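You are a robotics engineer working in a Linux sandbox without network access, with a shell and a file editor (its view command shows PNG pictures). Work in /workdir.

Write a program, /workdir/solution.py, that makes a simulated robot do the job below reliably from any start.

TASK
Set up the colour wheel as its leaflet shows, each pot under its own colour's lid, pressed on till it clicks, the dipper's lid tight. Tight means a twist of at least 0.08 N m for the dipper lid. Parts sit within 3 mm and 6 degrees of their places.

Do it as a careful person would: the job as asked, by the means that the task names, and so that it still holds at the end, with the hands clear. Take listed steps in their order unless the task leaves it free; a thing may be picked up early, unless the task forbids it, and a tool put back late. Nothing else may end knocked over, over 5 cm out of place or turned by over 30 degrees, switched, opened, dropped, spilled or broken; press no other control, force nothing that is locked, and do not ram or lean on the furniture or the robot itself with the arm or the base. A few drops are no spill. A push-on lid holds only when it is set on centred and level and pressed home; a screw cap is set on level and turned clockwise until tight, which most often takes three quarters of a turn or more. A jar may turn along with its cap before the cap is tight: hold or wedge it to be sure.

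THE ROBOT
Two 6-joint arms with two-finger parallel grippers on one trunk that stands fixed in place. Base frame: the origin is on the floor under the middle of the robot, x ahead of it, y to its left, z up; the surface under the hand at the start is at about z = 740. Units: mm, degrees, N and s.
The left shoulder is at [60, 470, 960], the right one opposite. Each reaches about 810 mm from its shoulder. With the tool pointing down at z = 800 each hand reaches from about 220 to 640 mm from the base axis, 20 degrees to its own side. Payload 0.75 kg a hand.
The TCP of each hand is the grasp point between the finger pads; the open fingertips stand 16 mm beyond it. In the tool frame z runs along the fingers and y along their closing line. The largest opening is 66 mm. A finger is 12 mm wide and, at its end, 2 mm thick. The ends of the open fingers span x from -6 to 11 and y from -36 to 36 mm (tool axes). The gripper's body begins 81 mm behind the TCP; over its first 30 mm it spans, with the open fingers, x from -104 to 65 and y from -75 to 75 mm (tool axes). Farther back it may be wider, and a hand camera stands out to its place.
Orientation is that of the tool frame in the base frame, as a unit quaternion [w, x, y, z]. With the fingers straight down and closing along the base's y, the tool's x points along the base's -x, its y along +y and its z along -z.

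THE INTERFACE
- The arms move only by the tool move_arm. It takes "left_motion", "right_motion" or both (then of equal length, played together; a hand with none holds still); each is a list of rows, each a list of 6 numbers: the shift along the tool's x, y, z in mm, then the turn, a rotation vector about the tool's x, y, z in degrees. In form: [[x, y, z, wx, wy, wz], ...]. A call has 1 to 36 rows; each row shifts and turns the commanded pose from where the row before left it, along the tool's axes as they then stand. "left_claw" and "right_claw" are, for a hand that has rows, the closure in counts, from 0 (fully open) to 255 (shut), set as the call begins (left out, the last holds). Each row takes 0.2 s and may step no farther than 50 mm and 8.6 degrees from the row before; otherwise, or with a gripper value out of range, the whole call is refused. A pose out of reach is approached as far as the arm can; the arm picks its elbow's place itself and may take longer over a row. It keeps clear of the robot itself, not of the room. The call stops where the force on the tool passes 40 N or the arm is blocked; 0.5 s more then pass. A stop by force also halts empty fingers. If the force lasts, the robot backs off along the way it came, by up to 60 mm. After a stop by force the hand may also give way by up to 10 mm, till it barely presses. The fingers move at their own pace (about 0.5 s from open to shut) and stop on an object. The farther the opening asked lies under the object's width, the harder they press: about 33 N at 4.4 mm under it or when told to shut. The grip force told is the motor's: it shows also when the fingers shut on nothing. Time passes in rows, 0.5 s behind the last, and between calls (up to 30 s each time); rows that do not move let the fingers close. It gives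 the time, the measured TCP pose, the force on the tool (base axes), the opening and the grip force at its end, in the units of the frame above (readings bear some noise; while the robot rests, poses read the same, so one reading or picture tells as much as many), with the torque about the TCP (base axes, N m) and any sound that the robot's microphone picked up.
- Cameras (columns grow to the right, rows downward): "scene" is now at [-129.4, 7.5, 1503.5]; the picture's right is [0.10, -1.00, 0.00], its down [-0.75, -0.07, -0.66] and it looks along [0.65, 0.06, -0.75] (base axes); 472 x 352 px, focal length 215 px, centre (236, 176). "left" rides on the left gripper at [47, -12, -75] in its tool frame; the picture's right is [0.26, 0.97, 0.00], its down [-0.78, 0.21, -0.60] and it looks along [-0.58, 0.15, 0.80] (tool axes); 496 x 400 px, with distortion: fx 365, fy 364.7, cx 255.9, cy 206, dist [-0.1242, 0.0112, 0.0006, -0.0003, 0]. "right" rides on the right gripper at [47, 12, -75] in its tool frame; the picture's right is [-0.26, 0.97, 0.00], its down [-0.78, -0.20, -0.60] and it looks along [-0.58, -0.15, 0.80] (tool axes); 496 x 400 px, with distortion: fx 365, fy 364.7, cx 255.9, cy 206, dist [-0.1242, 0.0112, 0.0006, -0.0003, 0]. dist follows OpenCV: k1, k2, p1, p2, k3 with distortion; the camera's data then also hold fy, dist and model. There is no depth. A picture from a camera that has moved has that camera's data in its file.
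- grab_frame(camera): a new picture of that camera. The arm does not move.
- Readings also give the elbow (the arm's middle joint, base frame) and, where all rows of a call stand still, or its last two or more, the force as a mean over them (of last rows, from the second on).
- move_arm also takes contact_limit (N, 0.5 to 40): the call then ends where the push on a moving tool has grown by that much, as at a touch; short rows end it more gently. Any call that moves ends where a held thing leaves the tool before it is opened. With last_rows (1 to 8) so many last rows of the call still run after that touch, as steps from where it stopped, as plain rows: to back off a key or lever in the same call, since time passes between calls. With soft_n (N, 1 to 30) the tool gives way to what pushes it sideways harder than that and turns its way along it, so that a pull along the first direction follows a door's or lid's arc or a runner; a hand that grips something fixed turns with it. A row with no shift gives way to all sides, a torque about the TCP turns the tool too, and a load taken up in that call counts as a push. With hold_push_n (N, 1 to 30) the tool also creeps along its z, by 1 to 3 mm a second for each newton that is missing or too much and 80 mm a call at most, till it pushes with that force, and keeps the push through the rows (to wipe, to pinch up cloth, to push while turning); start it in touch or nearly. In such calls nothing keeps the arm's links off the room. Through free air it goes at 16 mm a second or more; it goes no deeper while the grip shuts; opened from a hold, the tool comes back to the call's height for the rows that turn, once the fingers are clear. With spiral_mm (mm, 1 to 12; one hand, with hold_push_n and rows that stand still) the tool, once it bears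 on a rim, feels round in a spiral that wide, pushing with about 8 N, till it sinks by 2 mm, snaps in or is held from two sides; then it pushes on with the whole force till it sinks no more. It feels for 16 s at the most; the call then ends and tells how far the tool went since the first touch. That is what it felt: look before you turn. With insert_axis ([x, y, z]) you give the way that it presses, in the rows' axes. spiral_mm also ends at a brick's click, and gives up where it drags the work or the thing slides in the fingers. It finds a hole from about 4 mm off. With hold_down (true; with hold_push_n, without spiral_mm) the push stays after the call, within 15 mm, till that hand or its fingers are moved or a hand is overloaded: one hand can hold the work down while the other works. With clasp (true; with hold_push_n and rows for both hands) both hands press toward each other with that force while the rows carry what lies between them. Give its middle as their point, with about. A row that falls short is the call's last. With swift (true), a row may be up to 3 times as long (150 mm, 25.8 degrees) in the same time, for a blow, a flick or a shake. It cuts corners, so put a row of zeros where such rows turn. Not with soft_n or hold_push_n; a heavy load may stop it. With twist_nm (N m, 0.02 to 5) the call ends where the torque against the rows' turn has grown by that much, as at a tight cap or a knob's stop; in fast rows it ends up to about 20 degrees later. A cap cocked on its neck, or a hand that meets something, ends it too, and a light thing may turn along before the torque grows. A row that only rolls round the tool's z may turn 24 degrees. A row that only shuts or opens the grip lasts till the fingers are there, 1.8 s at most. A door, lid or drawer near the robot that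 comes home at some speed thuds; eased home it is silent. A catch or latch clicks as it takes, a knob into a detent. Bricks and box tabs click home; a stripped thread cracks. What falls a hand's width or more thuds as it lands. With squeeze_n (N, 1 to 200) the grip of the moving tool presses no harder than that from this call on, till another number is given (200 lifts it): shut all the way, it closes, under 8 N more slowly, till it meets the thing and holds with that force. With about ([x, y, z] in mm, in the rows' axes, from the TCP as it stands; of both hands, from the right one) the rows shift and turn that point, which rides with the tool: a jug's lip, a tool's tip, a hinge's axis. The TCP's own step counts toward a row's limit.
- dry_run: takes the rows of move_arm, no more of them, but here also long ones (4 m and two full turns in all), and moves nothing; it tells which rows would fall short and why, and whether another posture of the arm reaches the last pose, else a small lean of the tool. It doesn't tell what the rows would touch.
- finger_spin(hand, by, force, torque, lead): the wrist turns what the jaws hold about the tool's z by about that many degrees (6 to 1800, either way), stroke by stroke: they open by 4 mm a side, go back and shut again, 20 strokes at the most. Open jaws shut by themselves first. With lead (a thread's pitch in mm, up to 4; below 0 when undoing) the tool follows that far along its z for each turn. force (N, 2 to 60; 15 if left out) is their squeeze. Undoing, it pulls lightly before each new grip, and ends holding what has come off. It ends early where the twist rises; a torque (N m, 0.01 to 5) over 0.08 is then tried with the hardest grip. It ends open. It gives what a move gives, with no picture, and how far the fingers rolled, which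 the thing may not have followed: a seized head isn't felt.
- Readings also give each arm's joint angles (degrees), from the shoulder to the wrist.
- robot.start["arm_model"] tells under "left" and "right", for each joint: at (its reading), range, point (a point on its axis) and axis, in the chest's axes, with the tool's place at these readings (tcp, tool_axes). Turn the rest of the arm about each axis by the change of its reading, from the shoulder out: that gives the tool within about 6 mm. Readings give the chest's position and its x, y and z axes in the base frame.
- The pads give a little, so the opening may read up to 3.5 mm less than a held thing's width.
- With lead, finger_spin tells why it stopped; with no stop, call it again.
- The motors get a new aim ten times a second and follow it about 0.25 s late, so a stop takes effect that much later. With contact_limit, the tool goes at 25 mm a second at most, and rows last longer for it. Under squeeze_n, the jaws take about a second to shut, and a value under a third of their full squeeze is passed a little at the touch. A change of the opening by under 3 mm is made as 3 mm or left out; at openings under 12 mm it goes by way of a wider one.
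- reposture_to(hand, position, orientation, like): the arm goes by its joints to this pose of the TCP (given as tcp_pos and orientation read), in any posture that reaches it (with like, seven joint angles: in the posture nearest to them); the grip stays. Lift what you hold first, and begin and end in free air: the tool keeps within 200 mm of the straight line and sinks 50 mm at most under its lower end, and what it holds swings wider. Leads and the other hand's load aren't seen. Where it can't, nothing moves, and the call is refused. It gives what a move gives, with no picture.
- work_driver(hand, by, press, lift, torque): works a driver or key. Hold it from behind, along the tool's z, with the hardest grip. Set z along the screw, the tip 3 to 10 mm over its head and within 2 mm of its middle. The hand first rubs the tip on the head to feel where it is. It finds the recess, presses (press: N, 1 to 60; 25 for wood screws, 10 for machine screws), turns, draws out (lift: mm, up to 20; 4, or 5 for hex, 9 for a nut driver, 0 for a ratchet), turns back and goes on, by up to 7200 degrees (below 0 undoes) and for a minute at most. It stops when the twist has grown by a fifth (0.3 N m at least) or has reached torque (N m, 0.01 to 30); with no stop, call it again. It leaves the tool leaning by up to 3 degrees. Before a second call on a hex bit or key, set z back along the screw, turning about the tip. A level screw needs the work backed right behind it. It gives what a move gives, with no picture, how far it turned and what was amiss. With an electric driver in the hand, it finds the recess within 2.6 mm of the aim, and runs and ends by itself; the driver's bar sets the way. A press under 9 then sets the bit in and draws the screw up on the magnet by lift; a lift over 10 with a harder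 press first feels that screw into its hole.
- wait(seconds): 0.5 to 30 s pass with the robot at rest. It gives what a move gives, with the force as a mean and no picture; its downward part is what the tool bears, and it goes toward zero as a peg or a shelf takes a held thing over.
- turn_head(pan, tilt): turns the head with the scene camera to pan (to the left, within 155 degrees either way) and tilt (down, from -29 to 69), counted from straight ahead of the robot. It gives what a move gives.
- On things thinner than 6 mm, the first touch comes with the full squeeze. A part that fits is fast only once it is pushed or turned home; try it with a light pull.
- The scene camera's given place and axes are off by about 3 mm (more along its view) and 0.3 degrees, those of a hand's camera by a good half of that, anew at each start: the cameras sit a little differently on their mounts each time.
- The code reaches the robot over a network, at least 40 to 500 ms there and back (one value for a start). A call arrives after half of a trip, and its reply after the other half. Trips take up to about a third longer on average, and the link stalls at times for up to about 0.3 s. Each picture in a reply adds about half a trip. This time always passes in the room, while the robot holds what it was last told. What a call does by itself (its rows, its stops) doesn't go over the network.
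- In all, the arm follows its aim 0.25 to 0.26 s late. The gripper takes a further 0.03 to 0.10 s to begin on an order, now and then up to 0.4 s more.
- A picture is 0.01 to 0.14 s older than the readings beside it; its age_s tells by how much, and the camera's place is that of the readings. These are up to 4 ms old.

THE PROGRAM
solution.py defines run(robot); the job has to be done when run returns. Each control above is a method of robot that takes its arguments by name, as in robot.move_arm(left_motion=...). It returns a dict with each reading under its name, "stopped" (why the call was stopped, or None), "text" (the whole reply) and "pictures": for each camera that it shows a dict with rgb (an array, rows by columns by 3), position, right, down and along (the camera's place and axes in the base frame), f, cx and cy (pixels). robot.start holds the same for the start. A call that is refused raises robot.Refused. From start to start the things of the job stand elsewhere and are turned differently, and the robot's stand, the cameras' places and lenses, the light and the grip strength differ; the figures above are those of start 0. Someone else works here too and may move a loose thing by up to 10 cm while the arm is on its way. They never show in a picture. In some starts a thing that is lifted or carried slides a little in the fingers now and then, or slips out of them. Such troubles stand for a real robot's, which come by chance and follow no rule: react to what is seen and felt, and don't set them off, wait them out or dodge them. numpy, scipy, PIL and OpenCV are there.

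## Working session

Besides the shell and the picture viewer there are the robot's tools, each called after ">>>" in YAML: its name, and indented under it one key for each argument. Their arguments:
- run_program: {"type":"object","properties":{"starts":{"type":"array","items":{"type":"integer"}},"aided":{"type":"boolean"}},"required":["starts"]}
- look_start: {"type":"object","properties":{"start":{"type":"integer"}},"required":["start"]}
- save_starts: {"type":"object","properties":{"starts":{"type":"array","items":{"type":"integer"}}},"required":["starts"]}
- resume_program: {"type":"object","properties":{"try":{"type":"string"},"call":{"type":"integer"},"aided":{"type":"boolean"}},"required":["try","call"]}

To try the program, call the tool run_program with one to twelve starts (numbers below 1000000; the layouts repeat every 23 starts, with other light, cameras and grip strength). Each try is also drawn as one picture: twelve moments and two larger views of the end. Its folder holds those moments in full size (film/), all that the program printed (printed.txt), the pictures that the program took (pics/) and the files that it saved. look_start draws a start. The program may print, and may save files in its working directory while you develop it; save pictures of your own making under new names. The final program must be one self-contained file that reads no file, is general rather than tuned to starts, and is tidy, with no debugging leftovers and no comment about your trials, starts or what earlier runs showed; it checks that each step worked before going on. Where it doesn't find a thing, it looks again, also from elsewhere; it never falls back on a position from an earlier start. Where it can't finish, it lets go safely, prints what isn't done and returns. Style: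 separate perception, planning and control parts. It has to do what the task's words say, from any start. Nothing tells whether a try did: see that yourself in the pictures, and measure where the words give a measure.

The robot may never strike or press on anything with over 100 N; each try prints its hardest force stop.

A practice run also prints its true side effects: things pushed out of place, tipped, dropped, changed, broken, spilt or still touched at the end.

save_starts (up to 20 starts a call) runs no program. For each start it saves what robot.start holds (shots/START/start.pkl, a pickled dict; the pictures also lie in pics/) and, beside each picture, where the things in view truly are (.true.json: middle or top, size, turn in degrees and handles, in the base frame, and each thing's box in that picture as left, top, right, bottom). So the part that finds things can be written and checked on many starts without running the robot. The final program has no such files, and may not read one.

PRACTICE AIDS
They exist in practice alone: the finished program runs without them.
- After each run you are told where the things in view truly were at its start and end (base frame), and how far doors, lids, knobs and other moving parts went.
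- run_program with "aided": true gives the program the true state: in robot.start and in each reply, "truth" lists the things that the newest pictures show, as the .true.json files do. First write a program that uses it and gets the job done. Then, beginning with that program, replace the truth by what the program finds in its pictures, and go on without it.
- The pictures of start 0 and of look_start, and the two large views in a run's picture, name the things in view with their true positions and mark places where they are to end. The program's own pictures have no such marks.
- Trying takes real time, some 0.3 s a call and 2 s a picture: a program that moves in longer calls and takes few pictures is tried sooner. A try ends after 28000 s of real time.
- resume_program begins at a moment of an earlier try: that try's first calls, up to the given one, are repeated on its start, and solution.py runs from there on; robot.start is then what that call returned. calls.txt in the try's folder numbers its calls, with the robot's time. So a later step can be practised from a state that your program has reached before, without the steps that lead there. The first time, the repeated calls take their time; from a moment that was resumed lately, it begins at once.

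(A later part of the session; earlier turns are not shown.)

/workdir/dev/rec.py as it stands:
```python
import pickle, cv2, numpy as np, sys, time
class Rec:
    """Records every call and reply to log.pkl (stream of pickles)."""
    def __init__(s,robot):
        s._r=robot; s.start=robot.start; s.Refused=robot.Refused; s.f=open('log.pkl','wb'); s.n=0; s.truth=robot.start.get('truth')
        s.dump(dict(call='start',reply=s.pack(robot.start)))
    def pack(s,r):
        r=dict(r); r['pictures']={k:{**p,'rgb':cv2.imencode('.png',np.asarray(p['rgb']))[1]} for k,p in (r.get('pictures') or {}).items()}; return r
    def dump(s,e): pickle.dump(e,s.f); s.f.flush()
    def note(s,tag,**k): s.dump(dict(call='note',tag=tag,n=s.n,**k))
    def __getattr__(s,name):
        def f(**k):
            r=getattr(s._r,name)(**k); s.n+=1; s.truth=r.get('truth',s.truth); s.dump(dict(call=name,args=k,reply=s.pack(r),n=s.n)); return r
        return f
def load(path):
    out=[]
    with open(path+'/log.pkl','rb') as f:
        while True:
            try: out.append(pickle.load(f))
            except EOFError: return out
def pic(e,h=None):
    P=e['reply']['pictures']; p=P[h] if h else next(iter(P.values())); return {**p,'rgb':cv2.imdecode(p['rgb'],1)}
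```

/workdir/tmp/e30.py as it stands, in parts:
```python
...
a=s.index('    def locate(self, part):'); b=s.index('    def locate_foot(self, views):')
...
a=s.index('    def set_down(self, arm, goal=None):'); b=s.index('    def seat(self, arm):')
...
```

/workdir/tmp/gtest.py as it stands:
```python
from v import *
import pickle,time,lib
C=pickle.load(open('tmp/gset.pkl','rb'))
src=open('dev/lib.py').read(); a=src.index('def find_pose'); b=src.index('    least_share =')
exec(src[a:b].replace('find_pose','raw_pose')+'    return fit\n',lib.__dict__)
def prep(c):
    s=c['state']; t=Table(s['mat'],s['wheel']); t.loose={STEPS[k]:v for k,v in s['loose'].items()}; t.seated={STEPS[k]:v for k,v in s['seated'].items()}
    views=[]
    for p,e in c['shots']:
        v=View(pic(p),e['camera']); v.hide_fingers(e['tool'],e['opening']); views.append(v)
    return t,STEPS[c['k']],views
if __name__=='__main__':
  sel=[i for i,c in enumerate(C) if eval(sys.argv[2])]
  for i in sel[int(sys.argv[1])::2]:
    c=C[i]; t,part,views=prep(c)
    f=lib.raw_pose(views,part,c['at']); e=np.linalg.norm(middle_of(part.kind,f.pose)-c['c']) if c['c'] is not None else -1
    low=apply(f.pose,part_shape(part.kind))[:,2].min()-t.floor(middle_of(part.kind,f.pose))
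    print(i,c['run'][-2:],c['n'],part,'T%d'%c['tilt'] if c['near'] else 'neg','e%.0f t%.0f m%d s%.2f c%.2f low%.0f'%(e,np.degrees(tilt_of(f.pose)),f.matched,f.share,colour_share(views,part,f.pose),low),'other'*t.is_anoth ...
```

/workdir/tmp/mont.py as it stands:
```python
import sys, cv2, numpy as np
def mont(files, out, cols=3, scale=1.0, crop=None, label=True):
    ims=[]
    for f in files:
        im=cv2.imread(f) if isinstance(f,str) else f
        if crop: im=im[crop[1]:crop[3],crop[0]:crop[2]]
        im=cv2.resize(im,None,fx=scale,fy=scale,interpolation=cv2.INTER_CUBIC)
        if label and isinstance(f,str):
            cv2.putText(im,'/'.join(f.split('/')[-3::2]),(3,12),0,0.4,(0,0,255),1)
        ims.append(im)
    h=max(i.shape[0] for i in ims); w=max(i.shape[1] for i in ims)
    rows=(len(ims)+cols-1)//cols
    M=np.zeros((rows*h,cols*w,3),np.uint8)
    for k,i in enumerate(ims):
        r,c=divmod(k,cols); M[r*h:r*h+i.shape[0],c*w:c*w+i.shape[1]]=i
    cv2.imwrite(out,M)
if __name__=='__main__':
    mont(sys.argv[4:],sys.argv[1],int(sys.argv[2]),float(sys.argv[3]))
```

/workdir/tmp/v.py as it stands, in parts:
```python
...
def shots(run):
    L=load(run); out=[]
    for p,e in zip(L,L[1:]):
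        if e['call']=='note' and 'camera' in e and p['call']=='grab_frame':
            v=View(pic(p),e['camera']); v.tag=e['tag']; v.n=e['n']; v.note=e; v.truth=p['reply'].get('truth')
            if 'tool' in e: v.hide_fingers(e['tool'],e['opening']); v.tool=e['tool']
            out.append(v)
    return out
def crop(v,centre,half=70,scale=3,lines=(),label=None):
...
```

>>> run_program:
  starts: [50,52,54,55,59,66]
  aided: true

```text
start 50: the program ran to its end; ended at 2815 s after 1630 calls; force stops 0; side effects: none; picture: runs/036_start50/film.png
truly, at the start (base frame, mm): colour wheel disc middle [510.0, -40.0, 760.0], turned -90.0 degrees; yellow paint pot middle [373.0, 274.0, 757.0], turned 58.0 degrees; orange paint pot middle [593.0, 152.0, 769.0], turned 15.0 degrees; red paint pot middle [424.0, 301.0, 769.0], turned 94.0 degrees; pink paint pot middle [661.0, 135.0, 769.0], turned 122.0 degrees; purple paint pot middle [354.0, 207.0, 757.0], turned -168.0 degrees; blue paint pot middle [343.0, 143.0, 755.0], turned 99.0 degrees; teal paint pot middle [485.0, 288.0, 769.0], turned 73.0 degrees; green paint pot middle [482.0, 215.0, 769.0], turned 111.0 degrees; water dipper middle [651.0, 225.0, 777.0], turned -70.0 degrees; yellow pot lid middle [428.0, -385.0, 757.0], turned -17.0 degrees; orange pot lid middle [287.0, -273.0, 745.0], turned -92.0 degrees; red pot lid middle [630.0, -248.0, 757.0], turned 114.0 degrees; pink pot lid middle [328.0, -113.0, 745.0], turned -60.0 degrees; purple pot lid middle [567.0, -246.0, 757.0], turned 46.0 degrees; blue pot lid middle [301.0, -171.0, 745.0], turned -163.0 degrees
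truly, at the end (base frame, mm): colour wheel disc middle [510.0, -37.0, 760.0], turned -91.0 degrees; pink paint pot middle [461.0, -84.0, 774.0], turned 112.0 degrees; purple paint pot middle [442.0, -36.0, 774.0], turned -77.0 degrees; blue paint pot middle [463.0, 12.0, 774.0], turned 180.0 degrees; teal paint pot middle [512.0, 31.0, 774.0], turned 52.0 degrees; green paint pot middle [559.0, 11.0, 774.0], turned 120.0 degrees; water dipper middle [510.0, -37.0, 782.0], turned -92.0 degrees; yellow pot lid middle [578.0, -38.0, 790.0], turned 115.0 degrees; orange pot lid middle [557.0, -86.0, 790.0], turned 45.0 degrees; red pot lid middle [509.0, -105.0, 790.0], turned 152.0 degrees; pink pot lid middle [461.0, -84.0, 790.0], turned -50.0 degrees; purple pot lid middle [442.0, -36.0, 790.0], turned 65.0 degrees; blue pot lid middle [463.0, 12.0, 790.0], turned -108.0 degrees; teal pot lid middle [512.0, 31.0, 790.0], turned -21.0 degrees; green pot lid middle [559.0, 11.0, 790.0], turned -64.0 degrees; dipper lid middle [510.0, -37.0, 805.0], turned -161.0 degrees
calls 1630 cpu 320

start 52: the program ran to its end; ended at 2365 s after 1421 calls; force stops 0; side effects: none; picture: runs/036_start52/film.png
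truly, at the start (base frame, mm): colour wheel disc middle [510.0, -140.0, 760.0], turned -90.0 degrees; yellow paint pot middle [492.0, 171.0, 769.0], turned 1.0 degrees; orange paint pot middle [655.0, -197.0, 769.0], turned 30.0 degrees; red paint pot middle [490.0, 28.0, 769.0], turned 175.0 degrees; pink paint pot middle [666.0, -128.0, 769.0], turned -123.0 degrees; purple paint pot middle [371.0, 69.0, 757.0], turned 179.0 degrees; blue paint pot middle [397.0, 224.0, 769.0], turned 97.0 degrees; teal paint pot middle [469.0, 223.0, 769.0], turned 125.0 degrees; green paint pot middle [361.0, 162.0, 757.0], turned -167.0 degrees; water dipper middle [572.0, 234.0, 777.0], turned 92.0 degrees; yellow pot lid middle [299.0, -397.0, 745.0], turned -94.0 degrees; orange pot lid middle [431.0, -482.0, 757.0], turned 75.0 degrees; red pot lid middle [594.0, -363.0, 757.0], turned 113.0 degrees; pink pot lid middle [460.0, -282.0, 757.0], turned -34.0 degrees; purple pot lid middle [655.0, -261.0, 757.0], turned -136.0 degrees; blue pot lid middle [338.0, -247.0, 745.0], turned -158.0 degrees
truly, at the end (base frame, mm): colour wheel disc middle [510.0, -140.0, 760.0], turned -90.0 degrees; yellow paint pot middle [578.0, -140.0, 774.0], turned -40.0 degrees; orange paint pot middle [558.0, -188.0, 774.0], turned 51.0 degrees; red paint pot middle [510.0, -208.0, 774.0], turned -2.0 degrees; pink paint pot middle [462.0, -188.0, 774.0], turned -74.0 degrees; purple paint pot middle [442.0, -140.0, 774.0], turned -179.0 degrees; blue paint pot middle [462.0, -92.0, 774.0], turned 27.0 degrees; teal paint pot middle [510.0, -72.0, 774.0], turned 168.0 degrees; green paint pot middle [558.0, -91.0, 774.0], turned 144.0 degrees; water dipper middle [510.0, -140.0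, 782.0], turned 30.0 degrees; yellow pot lid middle [578.0, -140.0, 790.0], turned -101.0 degrees; orange pot lid middle [558.0, -188.0, 790.0], turned 52.0 degrees; red pot lid middle [510.0, -208.0, 790.0], turned 69.0 degrees; pink pot lid middle [462.0, -188.0, 790.0], turned -19.0 degrees; purple pot lid middle [442.0, -140.0, 790.0], turned -117.0 degrees; blue pot lid middle [462.0, -92.0, 790.0], turned -129.0 degrees
stuck dipper lid the dipper lid would not go into its place
calls 1421 cpu 287

start 54: the program ran to its end; ended at 2662 s after 1582 calls; force stops 0; side effects: none; picture: runs/036_start54/film.png
truly, at the start (base frame, mm): colour wheel disc middle [510.0, -90.0, 760.0], turned -90.0 degrees; yellow paint pot middle [507.0, 279.0, 769.0], turned -69.0 degrees; orange paint pot middle [565.0, 101.0, 769.0], turned 111.0 degrees; red paint pot middle [460.0, 150.0, 769.0], turned 178.0 degrees; pink paint pot middle [619.0, 66.0, 769.0], turned 127.0 degrees; purple paint pot middle [368.0, 56.0, 755.0], turned -89.0 degrees; blue paint pot middle [380.0, 131.0, 757.0], turned -145.0 degrees; teal paint pot middle [368.0, 229.0, 757.0], turned -4.0 degrees; green paint pot middle [488.0, 80.0, 769.0], turned 160.0 degrees; water dipper middle [610.0, 186.0, 777.0], turned 36.0 degrees; yellow pot lid middle [321.0, -366.0, 745.0], turned 23.0 degrees; orange pot lid middle [384.0, -440.0, 752.0], turned 14.0 degrees; red pot lid middle [587.0, -257.0, 757.0], turned -14.0 degrees; pink pot lid middle [497.0, -299.0, 757.0], turned -5.0 degrees; purple pot lid middle [643.0, -233.0, 757.0], turned 126.0 degrees; blue pot lid middle [397.0, -263.0, 757.0], turned -10.0 degrees
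truly, at the end (base frame, mm): colour wheel disc middle [510.0, -89.0, 760.0], turned -90.0 degrees; orange paint pot middle [558.0, -137.0, 774.0], turned 32.0 degrees; pink paint pot middle [461.0, -137.0, 774.0], turned -79.0 degrees; purple paint pot middle [442.0, -89.0, 774.0], turned 139.0 degrees; blue paint pot middle [462.0, -41.0, 774.0], turned -147.0 degrees; teal paint pot middle [510.0, -21.0, 774.0], turned -45.0 degrees; green paint pot middle [559.0, -41.0, 774.0], turned 138.0 degrees; water dipper middle [510.0, -89.0, 782.0], turned 30.0 degrees; yellow pot lid middle [578.0, -89.0, 790.0], turned -61.0 degrees; orange pot lid middle [558.0, -137.0, 790.0], turned 106.0 degrees; red pot lid middle [510.0, -157.0, 790.0], turned 6.0 degrees; pink pot lid middle [550.0, -201.0, 757.0], turned 154.0 degrees; purple pot lid middle [442.0, -89.0, 790.0], turned 154.0 degrees; teal pot lid middle [510.0, -21.0, 790.0], turned 91.0 degrees; green pot lid middle [559.0, -41.0, 790.0], turned -111.0 degrees; dipper lid middle [510.0, -89.0, 805.0], turned -112.0 degrees
stuck blue lid no hand can take the blue lid to its place
stuck pink lid the pink lid would not go into its place
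calls 1582 cpu 360

start 55: the program ran to its end; ended at 1955 s after 1227 calls; force stops 0; side effects: none; picture: runs/036_start55/film.png
truly, at the start (base frame, mm): colour wheel disc middle [520.0, -36.0, 760.0], turned -89.0 degrees; yellow paint pot middle [353.0, 124.0, 755.0], turned 87.0 degrees; orange paint pot middle [660.0, 31.0, 769.0], turned 68.0 degrees; red paint pot middle [491.0, 176.0, 769.0], turned -89.0 degrees; pink paint pot middle [625.0, 149.0, 769.0], turned 175.0 degrees; purple paint pot middle [343.0, 169.0, 757.0], turned 14.0 degrees; blue paint pot middle [348.0, 238.0, 755.0], turned 88.0 degrees; teal paint pot middle [421.0, 173.0, 769.0], turned 89.0 degrees; green paint pot middle [365.0, 330.0, 755.0], turned -92.0 degrees; water dipper middle [538.0, 299.0, 777.0], turned -2.0 degrees; yellow pot lid middle [489.0, -369.0, 757.0], turned -58.0 degrees; orange pot lid middle [315.0, -297.0, 745.0], turned 74.0 degrees; red pot lid middle [628.0, -251.0, 757.0], turned 160.0 degrees; pink pot lid middle [338.0, -113.0, 745.0], turned -61.0 degrees; purple pot lid middle [562.0, -196.0, 757.0], turned 138.0 degrees; blue pot lid middle [429.0, -234.0, 757.0], turned 83.0 degrees
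truly, at the end (base frame, mm): colour wheel disc middle [520.0, -36.0, 760.0], turned -89.0 degrees; yellow paint pot middle [588.0, -35.0, 774.0], turned 8.0 degrees; orange paint pot middle [569.0, -83.0, 774.0], turned 0.0 degrees; red paint pot middle [521.0, -104.0, 774.0], turned -148.0 degrees; pink paint pot middle [473.0, -85.0, 774.0], turned 127.0 degrees; purple paint pot middle [452.0, -38.0, 774.0], turned 81.0 degrees; blue paint pot middle [471.0, 11.0, 774.0], turned 152.0 degrees; teal paint pot middle [519.0, 32.0, 774.0], turned 80.0 degrees; green paint pot middle [567.0, 13.0, 774.0], turned 27.0 degrees; water dipper middle [520.0, -36.0, 782.0], turned -31.0 degrees; yellow pot lid middle [588.0, -35.0, 790.0], turned -72.0 degrees; orange pot lid middle [569.0, -83.0, 790.0], turned 165.0 degrees; red pot lid middle [521.0, -104.0, 790.0], turned 161.0 degrees; pink pot lid middle [473.0, -85.0, 790.0], turned -55.0 degrees; purple pot lid middle [452.0, -38.0, 790.0], turned -125.0 degrees; blue pot lid middle [471.0, 11.0, 790.0], turned 127.0 degrees
calls 1227 cpu 170

start 59: the program ran to its end; ended at 1551 s after 980 calls; force stops 0; side effects: none; picture: runs/036_start59/film.png
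truly, at the start (base frame, mm): colour wheel disc middle [510.0, -40.0, 760.0], turned -90.0 degrees; yellow paint pot middle [445.0, 110.0, 769.0], turned -67.0 degrees; orange paint pot middle [654.0, 154.0, 769.0], turned -171.0 degrees; red paint pot middle [347.0, 115.0, 755.0], turned -91.0 degrees; pink paint pot middle [645.0, 91.0, 769.0], turned 51.0 degrees; purple paint pot middle [377.0, 163.0, 757.0], turned 70.0 degrees; blue paint pot middle [334.0, 379.0, 755.0], turned 102.0 degrees; teal paint pot middle [435.0, 279.0, 769.0], turned 75.0 degrees; green paint pot middle [453.0, 224.0, 769.0], turned -92.0 degrees; water dipper middle [538.0, 318.0, 777.0], turned -163.0 degrees; yellow pot lid middle [346.0, -403.0, 745.0], turned 119.0 degrees; orange pot lid middle [484.0, -418.0, 757.0], turned 156.0 degrees; red pot lid middle [633.0, -234.0, 757.0], turned -118.0 degrees; pink pot lid middle [327.0, -149.0, 745.0], turned 117.0 degrees; purple pot lid middle [563.0, -253.0, 757.0], turned -112.0 degrees; blue pot lid middle [349.0, -240.0, 745.0], turned -147.0 degrees
truly, at the end (base frame, mm): colour wheel disc middle [510.0, -39.0, 760.0], turned -90.0 degrees; yellow paint pot middle [578.0, -39.0, 774.0], turned -99.0 degrees; orange paint pot middle [558.0, -87.0, 774.0], turned -9.0 degrees; pink paint pot middle [462.0, -87.0, 774.0], turned -20.0 degrees; purple paint pot middle [442.0, -39.0, 774.0], turned 89.0 degrees; blue paint pot middle [462.0, 9.0, 774.0], turned 150.0 degrees; teal paint pot middle [511.0, 28.0, 774.0], turned 150.0 degrees; green paint pot middle [558.0, 9.0, 774.0], turned -42.0 degrees; water dipper middle [510.0, -39.0, 782.0], turned 148.0 degrees; yellow pot lid middle [578.0, -39.0, 790.0],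 turned -116.0 degrees; orange pot lid middle [558.0, -87.0, 790.0], turned 175.0 degrees; red pot lid middle [510.0, -107.0, 790.0], turned -108.0 degrees; pink pot lid middle [462.0, -87.0, 790.0], turned 117.0 degrees; purple pot lid middle [442.0, -39.0, 790.0], turned -80.0 degrees; blue pot lid middle [462.0, 9.0, 790.0], turned -126.0 degrees; teal pot lid middle [511.0, 28.0, 790.0], turned -96.0 degrees
calls 980 cpu 118

start 66: the program ran to its end; ended at 2175 s after 1259 calls; force stops 0; side effects: wheel pot purple on the floor; picture: runs/036_start66/film.png
truly, at the start (base frame, mm): colour wheel disc middle [510.0, -140.0, 760.0], turned -90.0 degrees; yellow paint pot middle [488.0, 9.0, 769.0], turned 6.0 degrees; orange paint pot middle [662.0, -29.0, 769.0], turned -25.0 degrees; red paint pot middle [488.0, 88.0, 769.0], turned 122.0 degrees; pink paint pot middle [645.0, -108.0, 769.0], turned 112.0 degrees; purple paint pot middle [406.0, 56.0, 769.0], turned -179.0 degrees; blue paint pot middle [431.0, 155.0, 769.0], turned 88.0 degrees; teal paint pot middle [374.0, 112.0, 757.0], turned 43.0 degrees; green paint pot middle [352.0, 219.0, 755.0], turned -92.0 degrees; water dipper middle [558.0, 200.0, 777.0], turned -179.0 degrees; yellow pot lid middle [463.0, -415.0, 757.0], turned -109.0 degrees; orange pot lid middle [334.0, -450.0, 745.0], turned -133.0 degrees; red pot lid middle [655.0, -300.0, 757.0], turned 158.0 degrees; pink pot lid middle [274.0, -206.0, 745.0], turned -125.0 degrees; purple pot lid middle [573.0, -320.0, 757.0], turned -133.0 degrees; blue pot lid middle [433.0, -356.0, 757.0], turned -90.0 degrees
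truly, at the end (base frame, mm): colour wheel disc middle [510.0, -139.0, 760.0], turned -90.0 degrees; yellow paint pot middle [578.0, -139.0, 774.0], turned 22.0 degrees; orange paint pot middle [558.0, -187.0, 774.0], turned 156.0 degrees; red paint pot middle [510.0, -208.0, 774.0], turned 79.0 degrees; pink paint pot middle [462.0, -188.0, 774.0], turned -33.0 degrees; blue paint pot middle [462.0, -91.0, 774.0], turned 19.0 degrees; teal paint pot middle [511.0, -71.0, 774.0], turned 33.0 degrees; green paint pot middle [559.0, -91.0, 774.0], turned -39.0 degrees; water dipper middle [510.0, -139.0, 782.0], turned 150.0 degrees; yellow pot lid middle [578.0, -139.0, 790.0], turned -49.0 degrees; orange pot lid middle [558.0, -187.0, 790.0], turned -94.0 degrees; red pot lid middle [510.0, -208.0, 790.0], turned 157.0 degrees; pink pot lid middle [462.0, -188.0, 790.0], turned -142.0 degrees; purple pot lid middle [573.0, -320.0, 757.0], turned -133.0 degrees; blue pot lid middle [462.0, -91.0, 790.0], turned -60.0 degrees; teal pot lid middle [511.0, -71.0, 790.0], turned 157.0 degrees
stuck purple pot the purple pot could not be found
calls 1259 cpu 164
```

```bash
cd /workdir; python3 tmp/r2.py 036; grep -n "STUCK" runs/036*/trace.txt | cut -c1-200
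```

```text
50 @197 dipper lid off -102 z 844 x1 
50 @144 dipper     off -100 z 846 went   3 off -100 tilt   0 z 782 x1 
54 @266 dipper lid off -100 z 863 x1 
55 @113 dipper     off -98 z 826 went   6 off -100 tilt   0 z 782 x1 
52 @261 dipper lid off -92 z 859 x11 STUCK
54 @1189 pink lid   off -41 z 847 went  32 off -65 tilt 180 z 774 x11 STUCK
50 @1246 pink lid   off -37 z 815 went   3 off -34 tilt   0 z 791 x1 
55 @1025 pink lid   off -36 z 817 went   4 off -33 tilt   0 z 791 x1 
52 @1105 pink lid   off -36 z 819 went   2 off -34 tilt   0 z 791 x1 
50 @969 purple pot off -34 z 817 went   7 off -33 tilt  49 z 778 x1 
55 @869 blue lid   off -34 z 821 went   1 off -35 tilt   0 z 791 x1 
54 @1041 blue lid   off -31 z 847 went 330 off 231 tilt  90 z 757 x1 STUCK
66 @270 pink pot   off -28 z 842 went  12 off -40 tilt  48 z 779 x1 
50 @1410 orange lid off -28 z 833 went  53 off  22 tilt 180 z 757 x3 
59 @735 teal lid   off -25 z 820 x1 
54 @809 blue pot   off -24 z 819 went   3 off -22 tilt   0 z 786 x1 
55 @913 purple lid off -20 z 838 went  83 off  63 tilt 180 z 745 x3 
66 @483 yellow pot off -18 z 814 went  38 off -24 tilt   0 z 786 x1 
50 @1088 blue lid   off -13 z 837 went  29 off  14 tilt 142 z 765 x4 
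52 @1146 red lid    off  -0 z 821 went  38 off  37 tilt 180 z 757 x3 
52 @1263 orange lid off   6 z 819 went  25 off  31 tilt 180 z 757 x3 
55 @164 dipper lid off   8 z 815 x1 
50 @1295 red lid    off  12 z 823 went  36 off  48 tilt 180 z 757 x4 
50 @1509 yellow lid off  13 z 825 went  31 off  38 tilt 180 z 757 x3 
55 @1169 yellow lid off  17 z 827 went   5 off  20 tilt   0 z 757 x1 
52 @1372 yellow lid off  17 z 816 went   3 off  20 tilt   0 z 757 x1 
52 @417 pink pot   off  31 z 814 went  23 off  42 tilt  57 z 773 x2 
59 @352 orange pot off  33 z 838 went  33 off  32 tilt  90 z 767 x5 
52 @484 red pot    off  33 z 801 went  16 off  29 tilt  67 z 759 x2 
66 @688 purple pot off  34 z 810 went 552 off 519 tilt  90 z 15 x1 STUCK
55 @354 orange pot off  34 z 805 went   5 off  39 tilt   0 z 769 x2 
52 @878 teal lid   off  35 z 796 x4 
59 @535 teal pot   off  38 z 815 went  41 off  49 tilt  90 z 767 x2 
54 @380 pink pot   off  39 z 801 went  59 off  96 tilt  90 z 755 x3 
52 @1025 blue lid   off  39 z 794 went  24 off  42 tilt   0 z 745 x1 
50 @1009 green lid  off  41 z 797 x1 
66 @391 orange pot off  42 z 814 went  87 off 111 tilt 180 z 757 x3 
66 @915 green lid  off  45 z 838 went  17 off  58 tilt 180 z 745 x3 
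55 @703 purple pot off  47 z 802 went  47 off  94 tilt  90 z 755 x3 
54 @973 teal lid   off  49 z 798 x1 
59 @100 dipper     off  55 z 825 went  15 off  69 tilt   0 z 765 x1 
59 @778 blue lid   off  57 z 782 went  12 off  63 tilt   0 z 745 x1 
50 @476 orange pot off  59 z 801 went 338 off 310 tilt  90 z 755 x3 
66 @1181 orange lid off  68 z 794 went   4 off  66 tilt   0 z 757 x1 
54 @479 red pot    off  72 z 801 went  32 off  99 tilt  90 z 755 x2 
54 @99 dipper     off  75 z 848 went  40 off  38 tilt  91 z 775 x4 
54 @561 orange pot off  77 z 787 went  41 off  93 tilt  90 z 755 x3 
54 @879 purple pot off  78 z 797 went  12 off  80 tilt  90 z 767 x2 
54 @771 teal pot   off  90 z 808 went   5 off  93 tilt   0 z 769 x1 
52 @677 teal pot   off  92 z 801 went  44 off 111 tilt  90 z 755 x3 
50 @926 blue pot   off 116 z 800 went  14 off 129 tilt   0 z 769 x1 
52 @575 yellow pot off 124 z 822 went   3 off 126 tilt   0 z 769 x1 
50 @335 red pot    off 126 z 819 went  29 off 143 tilt  90 z 755 x5 
66 @349 red pot    off 129 z 794 went   5 off 133 tilt   0 z 757 x1 
54 @650 yellow pot off 130 z 821 went  34 off 163 tilt  90 z 767 x2 
55 @1113 orange lid off 168 z 786 went   5 off 170 tilt   0 z 745 x1 
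54 @1504 orange lid off 181 z 791 went  30 off 202 tilt   0 z 745 x1 
59 @627 blue pot   off 213 z 788 went  13 off 225 tilt  90 z 767 x2 
55 @640 blue pot   off 218 z 784 went  11 off 207 tilt  90 z 767 x2 
55 @424 yellow pot off 267 z 808 went   9 off 259 tilt  90 z 767 x2 
runs/036_start52/trace.txt:233: 406  note STUCK the dipper lid would not go into its place
runs/036_start54/trace.txt:754:1143  note STUCK no hand can take the blue lid to its place ([741.0, 145.0, 757.0], 90, 171.0)
runs/036_start54/trace.txt:907:1403  note STUCK the pink lid would not go into its place ([451.0, -146.0, 833.0], 174, -165.0)
runs/036_start66/trace.txt:585: 903  note STUCK the purple pot could not be found ([30.0, -533.0, 15.0], 90, -171.0)
```

```bash
cd /workdir && awk '$1>=255 && $1<=330' runs/036_start52/trace.txt | cut -c1-190 | head -70
```

```text
 256    < settle R [ 617.3 -463.2  774.8]<171.4@-0 [ 3.2  0.  16.5] = [-1.3 -1.1  0.5]
 257    < pick R dipper lid [ 1.4 -0.  10.4]<172.0@0 = True
 257    > seat R
 261     note DROP dipper lid [ 517.3 -136.1  859.3]
 261     SLIP
 261   < carry = None
 261   > carry dipper lid
 267    < find_pose dipper lid [ 516.9 -136.9  775. ] = None
 273    < find_pose dipper lid [ 507.6 -140.4  809.2] = None
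 275    < recognise dipper lid [ 578.3 -127.4  781.1]<1.4@178 = [ 578.2 -127.4  781.1]<1.4@178
 281    < find_pose dipper lid [ 578.4 -127.4  775.1] = [ 578.2 -127.3  769.6]<179.3@13
 281    < locate dipper lid = None
 281    plan dipper lid [ 578.2 -127.3  769. ]<180.0@13 Move(14.2 R lean -135 goal [ 553.8 -300.2  776. ]<90.0@120)
 284    < recognise dipper lid [ 578.2 -127.3  769. ]<180.0@13 = [ 578.7 -126.   769. ]<180.0@120
 285    < settle R [ 579.1 -133.4  790.4]<135.0@93 [ 3.2  0.  16.5] = [ 0.5 -0.8  0.7]
 286    < pick R dipper lid [  1.3  -7.3 -21.4]<45.0@100 = True
 286    > set_down R [ 553.8 -300.2  776. ]<90.0@120
 290     < recognise dipper lid [ 575.6 -332.8  821.3]<89.6@120 = [ 576.4 -333.9  821.9]<89.5@120
 290     < hover R [ 564.7 -318.7  782.6]<135.1@121 = 
 291     < settle R [ 563.8 -317.7  788.4]<135.2@120 [2.  0.1 9.6] = [ 0.2 -1.7 -0.9]
 292     < lower R [ 563.8 -317.7  781.9]<135.2@120 = -0.78
 295     < let_go R dipper lid = None
 295    < set_down = None
 295   < carry = None
 295   > carry dipper lid
 302    < find_pose dipper lid [ 556.3 -305.4  776. ] = [ 555.7 -310.   774.3]<99.2@-57
 302    < locate dipper lid = None
 302    plan dipper lid [ 555.7 -310.   774.3]<99.2@-57 Move(14.9 R lean 55 goal [ 343.4 -140.7  752. ]<0.0@0)
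 305    < recognise dipper lid [ 555.7 -310.   774.3]<99.2@-57 = None
 305    < pick R dipper lid [-9.8 -0.   8.3]<125.0@0 = False
 305   < carry = None
 305   > carry dipper lid
 312    < find_pose dipper lid [ 552.5 -305.   775.3] = [ 556.8 -309.6  775.6]<97.1@-56
 312    < locate dipper lid = None
 312    plan dipper lid [ 556.8 -309.6  775.6]<97.1@-56 Move(14.3 R lean 55 goal [ 343.4 -140.7  752. ]<0.0@0)
 315    < recognise dipper lid [ 556.8 -309.6  775.6]<97.1@-56 = None
 315    < pick R dipper lid [-9.8 -0.   8.3]<125.0@0 = False
 315   < carry = None
 315   > carry dipper lid
 322    < find_pose dipper lid [ 553.5 -304.6  776.4] = [ 549.6 -302.1  780. ]<77.1@126
 322    < locate dipper lid = None
 322    plan dipper lid [ 549.6 -302.1  780. ]<77.1@126 Move(9.2 R lean 35 goal [292.8  99.2 752. ]<0.0@0)
 325    < recognise dipper lid [ 549.6 -302.1  780. ]<77.1@126 = None
 325    < pick R dipper lid [-5.  -0.  10.2]<145.0@0 = False
 325   < carry = None
 325   > carry dipper lid
```

```bash
cd /workdir && awk '$1>=1189 && $1<=1403' runs/036_start54/trace.txt | cut -c1-190 | head -120
```

```text
1189     note DROP pink lid [ 467.8 -137.5  847.3] ([498.0, -128.0, 774.0], 180, -106.0)
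1189     SLIP
1189   < carry = None
1189   > carry pink lid
1195    < find_pose pink lid [ 462.9 -139.3  774. ] = [ 461.1 -140.4  789.4]<6.9@41 ([498.0, -128.0, 774.0], 180, -106.0)
1201    < find_pose pink lid [ 460.1 -140.6  791.1] = [ 460.7 -140.2  789.3]<7.8@60 ([498.0, -128.0, 774.0], 180, -106.0)
1203    < recognise pink lid [ 462.9 -139.3  779. ]<0.0@0 = [ 463.2 -139.7  779. ]<0.0@-7 ([498.0, -128.0, 774.0], 180, -106.0)
1203    traces 3 ([498.0, -128.0, 774.0], 180, -106.0)
1209    < find_pose pink lid [ 493.4 -131.8  785.5] = [ 496.4 -131.5  768.6]<175.1@-2 ([498.0, -128.0, 774.0], 180, -106.0)
1209    < locate pink lid = None
1209    plan pink lid [ 496.4 -131.5  769. ]<180.0@-2 Move(40.7 R lean -160 goal [345.7 107.7 740. ]<180.0@0)
1212    < recognise pink lid [ 496.4 -131.5  769. ]<180.0@-2 = [ 495.4 -132.1  769. ]<179.9@58 ([498.0, -128.0, 774.0], 180, -106.0)
1216    < settle R [ 495.6 -133.4  789.5]<159.9@96 [ 3.2  0.  16.5] = [-3.8 -0.9 -7.9]
1220    < let_go R lid = None
1220    < pick R pink lid [ -0.2  -1.3 -20.6]<20.0@80 = False
1220   < carry = None
1220   > carry pink lid
1227    < find_pose pink lid [ 495.4 -132.1  774. ] = None ([473.0, -179.0, 838.0], 150, -126.0)
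1233    < find_pose pink lid [ 460.1 -140.6  791.1] = None ([440.0, -188.0, 856.0], 150, -124.0)
1235    < recognise pink lid [ 495.4 -132.1  769. ]<179.9@58 = None ([445.0, -149.0, 947.0], 150, -166.0)
1235    traces 3 ([445.0, -149.0, 947.0], 150, -166.0)
1241    < find_pose pink lid [ 519.3 -133.6  785.5] = None ([497.0, -179.0, 850.0], 150, -128.0)
1247    < find_pose pink lid [ 458.4 -119.   785.5] = None ([441.0, -168.0, 851.0], 152, -126.0)
1253    < find_pose pink lid [ 478.9 -168.5  785.5] = None ([455.0, -215.0, 849.0], 152, -130.0)
1255    < recognise pink lid [ 495.4 -132.1  769. ]<179.9@58 = None ([473.0, -118.0, 938.0], 161, -165.0)
1255    traces 5 ([473.0, -118.0, 938.0], 161, -165.0)
1263    < find_pose pink lid [ 519.3 -128.4  785.5] = None ([516.0, -180.0, 848.0], 152, -108.0)
1269    < find_pose pink lid [555.8 -75.3 785.5] = None ([532.0, -134.0, 836.0], 165, -125.0)
1277    < find_pose pink lid [564.2 -72.5 785.5] = None ([563.0, -143.0, 823.0], 174, -105.0)
1285    < find_pose pink lid [384.6  29.9 756.5] = None ([284.0, -472.0, 930.0], 163, 156.0)
1289    < recognise pink lid [ 495.4 -132.1  769. ]<179.9@58 = None ([399.0, -111.0, 952.0], 153, -160.0)
1289    traces 1 ([399.0, -111.0, 952.0], 153, -160.0)
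1295    < find_pose pink lid [467.4 -71.4 785.5] = None ([451.0, -122.0, 850.0], 153, -121.0)
1297    < recognise pink lid [ 495.4 -132.1  769. ]<179.9@58 = None ([427.0, -175.0, 957.0], 142, -171.0)
1297    traces 2 ([427.0, -175.0, 957.0], 142, -171.0)
1305    < find_pose pink lid [ 481.3 -182.9  785.5] = None ([476.0, -236.0, 848.0], 153, -111.0)
1311    < find_pose pink lid [ 442.2 -201.7  768.5] = None ([419.0, -248.0, 832.0], 154, -130.0)
1313    < recognise pink lid [ 495.4 -132.1  769. ]<179.9@58 = None ([494.0, -193.0, 950.0], 154, -174.0)
1313    traces 3 ([494.0, -193.0, 950.0], 154, -174.0)
1321    < find_pose pink lid [ 454.1 -142.3  785.5] = [ 454.5 -144.9  792.1]<12.5@-103 ([453.0, -195.0, 850.0], 154, -105.0)
1321    < locate pink lid = None
1321    plan pink lid [ 454.5 -144.9  792.1]<12.5@-103 Move(0.1 R lean 0 goal None)
1323    < recognise pink lid [ 454.5 -144.9  792.1]<12.5@-103 = None ([451.0, -148.0, 833.0], 168, -174.0)
1323    < pick R pink lid [-2.1  2.5 10. ]<180.0@130 = False
1323   < carry = None
1323   > carry pink lid
1329    < find_pose pink lid [ 454.7 -143.9  787.2] = [ 454.5 -145.   792.5]<10.9@-96 ([435.0, -191.0, 851.0], 154, -125.0)
1329    < locate pink lid = None
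1329    plan pink lid [ 454.5 -145.   792.5]<10.9@-96 Move(0.0 R lean 8 goal None)
1331    < recognise pink lid [ 454.5 -145.   792.5]<10.9@-96 = None ([448.0, -148.0, 833.0], 171, -178.0)
1331    < pick R pink lid [-0.7  1.2 10.4]<172.0@120 = False
1331   < carry = None
1331   > carry pink lid
1337    < find_pose pink lid [ 454.6 -144.1  787.6] = [ 454.9 -143.9  792.3]<5.4@-109 ([436.0, -192.0, 851.0], 154, -125.0)
1337    < locate pink lid = None
1337    plan pink lid [ 454.9 -143.9  792.3]<5.4@-109 Move(0.0 R lean 8 goal None)
1339    < recognise pink lid [ 454.9 -143.9  792.3]<5.4@-109 = None ([449.0, -146.0, 833.0], 175, -172.0)
1339    < pick R pink lid [-1.1  0.9 10.4]<172.0@140 = False
1339   < carry = None
1339   > carry pink lid
1345    < find_pose pink lid [ 455.1 -143.5  787.3] = [ 454.2 -144.5  793. ]<11.8@-132 ([435.0, -192.0, 851.0], 154, -125.0)
1345    < locate pink lid = None
1345    plan pink lid [ 454.2 -144.5  793. ]<11.8@-132 Move(0.0 R lean 0 goal None)
1347    < recognise pink lid [ 454.2 -144.5  793. ]<11.8@-132 = None ([449.0, -147.0, 834.0], 175, -165.0)
1347    < pick R pink lid [-3.2  0.6 10. ]<180.0@170 = False
1347   < carry = None
1347   > carry pink lid
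1353    < find_pose pink lid [ 454.9 -143.7  788.1] = [ 454.9 -144.   792.3]<3.4@-109 ([436.0, -191.0, 851.0], 154, -125.0)
1353    < locate pink lid = None
1353    plan pink lid [ 454.9 -144.   792.3]<3.4@-109 Move(0.0 R lean 8 goal None)
1355    < recognise pink lid [ 454.9 -144.   792.3]<3.4@-109 = None ([450.0, -147.0, 832.0], 175, -162.0)
1355    < pick R pink lid [-1.2  0.7 10.4]<172.0@150 = False
1355   < carry = None
1355   > carry pink lid
1361    < find_pose pink lid [ 455.  -143.7  787.3] = [ 455.  -143.7  792.1]<3.6@-133 ([436.0, -192.0, 851.0], 154, -125.0)
1369    < find_pose pink lid [ 460.1 -140.6  791.1] = [ 454.2 -144.6  792.7]<21.8@-124 ([459.0, -194.0, 854.0], 154, -105.0)
1369    < locate pink lid = None
1369    plan pink lid [ 454.2 -144.6  792.7]<21.8@-124 Move(0.2 R lean -12 goal None)
1371    < recognise pink lid [ 454.2 -144.6  792.7]<21.8@-124 = None ([452.0, -147.0, 834.0], 173, -155.0)
1371    < pick R pink lid [-5.7  1.   9.1]<168.0@-10 = False
1371   < carry = None
1371   > carry pink lid
1377    < find_pose pink lid [ 455.3 -143.   788. ] = [ 454.2 -144.   792.8]<7.8@-138 ([435.0, -191.0, 852.0], 154, -125.0)
1377    < locate pink lid = None
1377    plan pink lid [ 454.2 -144.   792.8]<7.8@-138 Move(0.0 R lean 8 goal None)
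1379    < recognise pink lid [ 454.2 -144.   792.8]<7.8@-138 = None ([448.0, -147.0, 834.0], 179, -161.0)
1379    < pick R pink lid [-1.4  0.  10.4]<172.0@180 = False
1379   < carry = None
1379   > carry pink lid
1385    < find_pose pink lid [ 454.7 -143.5  787.9] = [ 454.9 -144.1  791.9]<7.2@-98 ([435.0, -191.0, 850.0], 154, -125.0)
1385    < locate pink lid = None
1385    plan pink lid [ 454.9 -144.1  791.9]<7.2@-98 Move(0.0 R lean 8 goal None)
1387    < recognise pink lid [ 454.9 -144.1  791.9]<7.2@-98 = None ([451.0, -147.0, 833.0], 174, -170.0)
1387    < pick R pink lid [-0.9  1.1 10.4]<172.0@130 = False
1387   < carry = None
1387   > carry pink lid
1393    < find_pose pink lid [ 455.  -143.5  786.9] = [ 454.6 -144.4  792.4]<10.4@-125 ([436.0, -191.0, 850.0], 155, -125.0)
1393    < locate pink lid = None
1393    plan pink lid [ 454.6 -144.4  792.4]<10.4@-125 Move(0.0 R lean 0 goal None)
1395    < recognise pink lid [ 454.6 -144.4  792.4]<10.4@-125 = None ([451.0, -146.0, 833.0], 173, -167.0)
1395    < pick R pink lid [-3.   1.1 10. ]<180.0@160 = False
1395   < carry = None
1395   > carry pink lid
1401    < find_pose pink lid [ 455.1 -143.7  787.5] = [ 454.4 -144.2  792.8]<9.6@-133 ([435.0, -192.0, 850.0], 155, -125.0)
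1401    < locate pink lid = None
1401    plan pink lid [ 454.4 -144.2  792.8]<9.6@-133 Move(0.0 R lean 0 goal None)
1403    < recognise pink lid [ 454.4 -144.2  792.8]<9.6@-133 = None ([451.0, -146.0, 833.0], 174, -165.0)
1403    < pick R pink lid [-3.2  0.6 10. ]<180.0@170 = False
1403   < carry = None
1403  note STUCK the pink lid would not go into its place ([451.0, -146.0, 833.0], 174, -165.0)
1403  > install red lid
1403   > carry red lid
```

```bash
cd /workdir && cat tmp/r8.py && cat > tmp/d3.py <<'EOF'
from v import *
V=[v for v in shots('runs/036_start52') if 296<=v.n<=316]
ims=[]
for v in V:
    ims.append(crop(v,[553,-305,776],90,2,label='%d %s'%(v.n,v.tag)))
mont_=np.vstack([np.hstack(ims[i:i+4]+[ims[0]*0]*(4-len(ims[i:i+4]))) for i in range(0,len(ims),4)])
cv2.imwrite('tmp/a.png',mont_)
EOF
python3 tmp/d3.py; awk '$1>=325 && $1<=406' runs/036_start52/trace.txt | cut -c1-190 | grep -v carry | head -40
```

```text
from v import *
# args: run:call:x,y,z:count ...
rows=[]
for a in sys.argv[1:]:
    run,n,c,k=a.split(':'); V=[v for v in shots('runs/'+run) if v.n>int(n)][:int(k)]
    rows+=[crop(v,[float(x) for x in c.split(',')],75,2,label=run[-2:]+' '+str(v.n)) for v in V]
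while len(rows)%5: rows.append(rows[0]*0)
cv2.imwrite('tmp/a.png',np.vstack([np.hstack(rows[i:i+5]) for i in range(0,len(rows),5)]))
 325    < recognise dipper lid [ 549.6 -302.1  780. ]<77.1@126 = None
 325    < pick R dipper lid [-5.  -0.  10.2]<145.0@0 = False
 332    < find_pose dipper lid [ 553.1 -306.8  778.6] = [ 554.2 -309.6  775.6]<99.3@-62
 332    < locate dipper lid = None
 332    plan dipper lid [ 554.2 -309.6  775.6]<99.3@-62 Move(14.2 R lean 55 goal [ 343.4 -140.7  752. ]<0.0@0)
 335    < recognise dipper lid [ 554.2 -309.6  775.6]<99.3@-62 = None
 335    < pick R dipper lid [-9.8 -0.   8.3]<125.0@0 = False
 342    < find_pose dipper lid [ 551.4 -304.4  776.5] = [ 555.7 -310.   774.3]<97.5@-57
 342    < locate dipper lid = None
 342    plan dipper lid [ 555.7 -310.   774.3]<97.5@-57 Move(14.2 R lean 55 goal [ 343.4 -140.7  752. ]<0.0@0)
 345    < recognise dipper lid [ 555.7 -310.   774.3]<97.5@-57 = None
 345    < pick R dipper lid [-9.8 -0.   8.3]<125.0@0 = False
 352    < find_pose dipper lid [ 552.5 -305.   775.1] = [ 555.4 -310.   774.9]<99.0@-58
 352    < locate dipper lid = None
 352    plan dipper lid [ 555.4 -310.   774.9]<99.0@-58 Move(14.5 R lean 55 goal [ 343.4 -140.7  752. ]<0.0@0)
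 355    < recognise dipper lid [ 555.4 -310.   774.9]<99.0@-58 = None
 355    < pick R dipper lid [-9.8 -0.   8.3]<125.0@0 = False
 362    < find_pose dipper lid [ 552.3 -304.9  775.8] = [ 556.6 -308.9  775. ]<97.8@-56
 362    < locate dipper lid = None
 362    plan dipper lid [ 556.6 -308.9  775. ]<97.8@-56 Move(14.5 R lean 55 goal [ 343.4 -140.7  752. ]<0.0@0)
 365    < recognise dipper lid [ 556.6 -308.9  775. ]<97.8@-56 = None
 365    < pick R dipper lid [-9.8 -0.   8.3]<125.0@0 = False
 372    < find_pose dipper lid [ 553.3 -304.   775.8] = [ 554.9 -309.4  776.5]<98.4@-61
 372    < locate dipper lid = None
 372    plan dipper lid [ 554.9 -309.4  776.5]<98.4@-61 Move(14.1 R lean 55 goal [ 343.4 -140.7  752. ]<0.0@0)
 375    < recognise dipper lid [ 554.9 -309.4  776.5]<98.4@-61 = None
 375    < pick R dipper lid [-9.8 -0.   8.3]<125.0@0 = False
 382    < find_pose dipper lid [ 552.  -304.2  777.4] = [ 549.9 -302.2  779.9]<76.6@126
 382    < locate dipper lid = None
 382    plan dipper lid [ 549.9 -302.2  779.9]<76.6@126 Move(9.1 R lean 35 goal [292.8  99.2 752. ]<0.0@0)
 385    < recognise dipper lid [ 549.9 -302.2  779.9]<76.6@126 = None
 385    < pick R dipper lid [-5.  -0.  10.2]<145.0@0 = False
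 392    < find_pose dipper lid [ 553.3 -306.9  778.5] = [ 550.7 -299.7  776.4]<83.1@123
 392    < locate dipper lid = None
 392    plan dipper lid [ 550.7 -299.7  776.4]<83.1@123 Move(10.7 R lean 45 goal [293.   19.2 752. ]<0.0@0)
 395    < recognise dipper lid [ 550.7 -299.7  776.4]<83.1@123 = [ 550.5 -299.1  776.4]<83.1@123
 396    < settle R [ 545.9 -292.   784.9]<141.9@-57 [ 3.2  0.  16.5] = [0.1 0.1 0.2]
 397    < pick R dipper lid [-7.4 -0.   9.4]<135.0@0 = True
 397    > set_down R [293.   19.2 752. ]<0.0@0
 401     < recognise dipper lid [308.5  10.8 795.2]<0.5@161 = [309.3  10.7 793.5]<6.5@144
```

View /workdir/tmp/a.png

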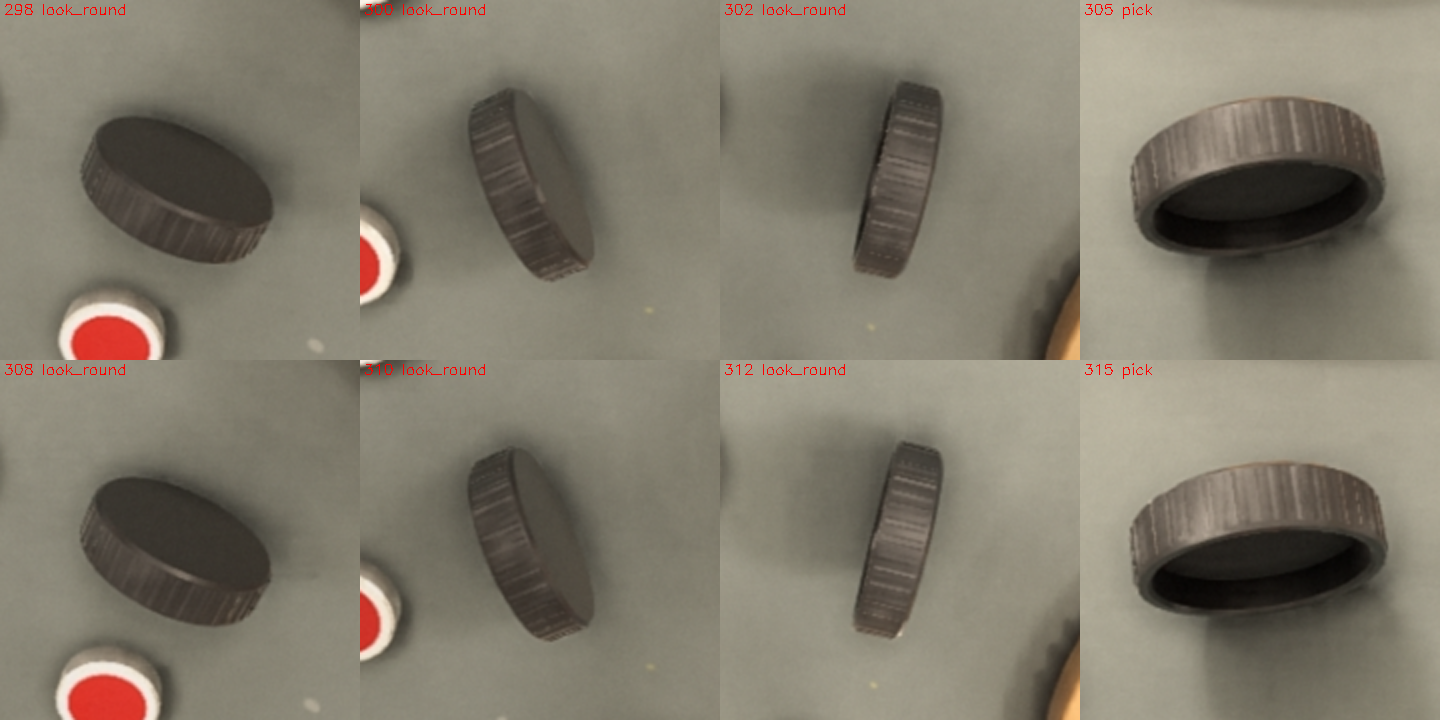

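```bash
cd /workdir && cat tmp/gset.py tmp/g.sh; ls tmp/g*.py; grep -h "find_pose dipper lid" runs/03[456]*/trace.txt | wc -l;  grep "find_pose dipper lid" runs/03[456]*/trace.txt | grep -v None | cut -c1-170
```

```text
from v import *
import re,glob,pickle
cases=[]
for f in sorted(sum([glob.glob('runs/%s*/trace.txt'%a) for a in sys.argv[1:]],[])):
    run=f[5:-10]; txt=open(f).read()
    L=load('runs/'+run); S=[e for e in L if e['call']=='note' and e['tag']=='state']; seen=[]
    R=[(p,e) for p,e in zip(L,L[1:]) if e['call']=='note' and e['tag']=='look_round' and p['call']=='grab_frame']; last=0
    for l in txt.split('\n'):
        m=re.match(r'\s*(\d+)\s+< find_pose (.*?) \[(.*?)\] = (?:None|\[(.*?)\]<([\d.]+))',l)
        if not m: continue
        n=int(m[1]); k=[i for i,p in enumerate(STEPS) if str(p)==m[2]][0]; part=STEPS[k]
        P=[(p,e) for p,e in R if max(last,n-14)<e['n']<=n][-4:]; last=n
        at=np.array(m[3].split(),float)
        T=[t for p,e in P for t in p['reply'].get('truth') or [] if part_named(t['name'])==part]
        c,tilt=(np.array(T[0]['centre'],float),T[0]['tilt']) if T else (None,-1)
        near=c is not None and np.linalg.norm(c-at)<30
        if any(k==k2 and np.linalg.norm(at-c2)<8 for k2,c2 in seen): continue
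        seen.append((k,at))
        cases.append(dict(run=run,n=n,k=k,at=at,c=c,near=near,tilt=tilt,found=m[4] is not None,shots=[({**p,'reply':{'pictures':p['reply']['pictures']}},e) for p,e in P],state=[e for e in S if e['n']<=n][-1]['state']))
    del L,R
pickle.dump(cases,open('tmp/gset.pkl','wb')); print(len(cases),sum(c['near'] for c in cases),sum(c['near'] and not c['found'] for c in cases),sum(c['found'] and not c['near'] for c in cases))
(python3 tmp/gtest.py 0 "$1" > tmp/f0.txt 2>&1 & python3 tmp/gtest.py 1 "$1" > tmp/f1.txt 2>&1; wait); cat tmp/f0.txt tmp/f1.txt | sort -n | paste - -
tmp/gset.py
tmp/gtest.py
30
runs/035_start23/trace.txt: 226    < find_pose dipper lid [ 615.6 -173.7  758.1] = [ 615.6 -174.2  763.6]<0.6@83
runs/035_start24/trace.txt: 166    < find_pose dipper lid [510.3   6.6 775. ] = [515.2  10.1 813.7]<16.0@3
runs/035_start25/trace.txt: 206    < find_pose dipper lid [495.7  -9.9 775.1] = [495.  -10.4 768.9]<176.3@-7
runs/035_start28/trace.txt: 145    < find_pose dipper lid [ 574.6 -243.6  758.3] = [ 573.8 -244.   762.5]<2.2@-136
runs/036_start50/trace.txt: 210    < find_pose dipper lid [509.8 -38.9 808.3] = [510.5 -38.6 815.1]<1.3@-140
runs/036_start52/trace.txt: 281    < find_pose dipper lid [ 578.4 -127.4  775.1] = [ 578.2 -127.3  769.6]<179.3@13
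runs/036_start52/trace.txt: 302    < find_pose dipper lid [ 556.3 -305.4  776. ] = [ 555.7 -310.   774.3]<99.2@-57
runs/036_start52/trace.txt: 312    < find_pose dipper lid [ 552.5 -305.   775.3] = [ 556.8 -309.6  775.6]<97.1@-56
runs/036_start52/trace.txt: 322    < find_pose dipper lid [ 553.5 -304.6  776.4] = [ 549.6 -302.1  780. ]<77.1@126
runs/036_start52/trace.txt: 332    < find_pose dipper lid [ 553.1 -306.8  778.6] = [ 554.2 -309.6  775.6]<99.3@-62
runs/036_start52/trace.txt: 342    < find_pose dipper lid [ 551.4 -304.4  776.5] = [ 555.7 -310.   774.3]<97.5@-57
runs/036_start52/trace.txt: 352    < find_pose dipper lid [ 552.5 -305.   775.1] = [ 555.4 -310.   774.9]<99.0@-58
runs/036_start52/trace.txt: 362    < find_pose dipper lid [ 552.3 -304.9  775.8] = [ 556.6 -308.9  775. ]<97.8@-56
runs/036_start52/trace.txt: 372    < find_pose dipper lid [ 553.3 -304.   775.8] = [ 554.9 -309.4  776.5]<98.4@-61
runs/036_start52/trace.txt: 382    < find_pose dipper lid [ 552.  -304.2  777.4] = [ 549.9 -302.2  779.9]<76.6@126
runs/036_start52/trace.txt: 392    < find_pose dipper lid [ 553.3 -306.9  778.5] = [ 550.7 -299.7  776.4]<83.1@123
runs/036_start54/trace.txt: 279    < find_pose dipper lid [508.  -93.3 808.6] = [508.6 -92.9 815.9]<1.4@109
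runs/036_start55/trace.txt: 184    < find_pose dipper lid [ 538.8 -144.7  776. ] = [ 542.5 -146.3  773.2]<30.1@-80
```

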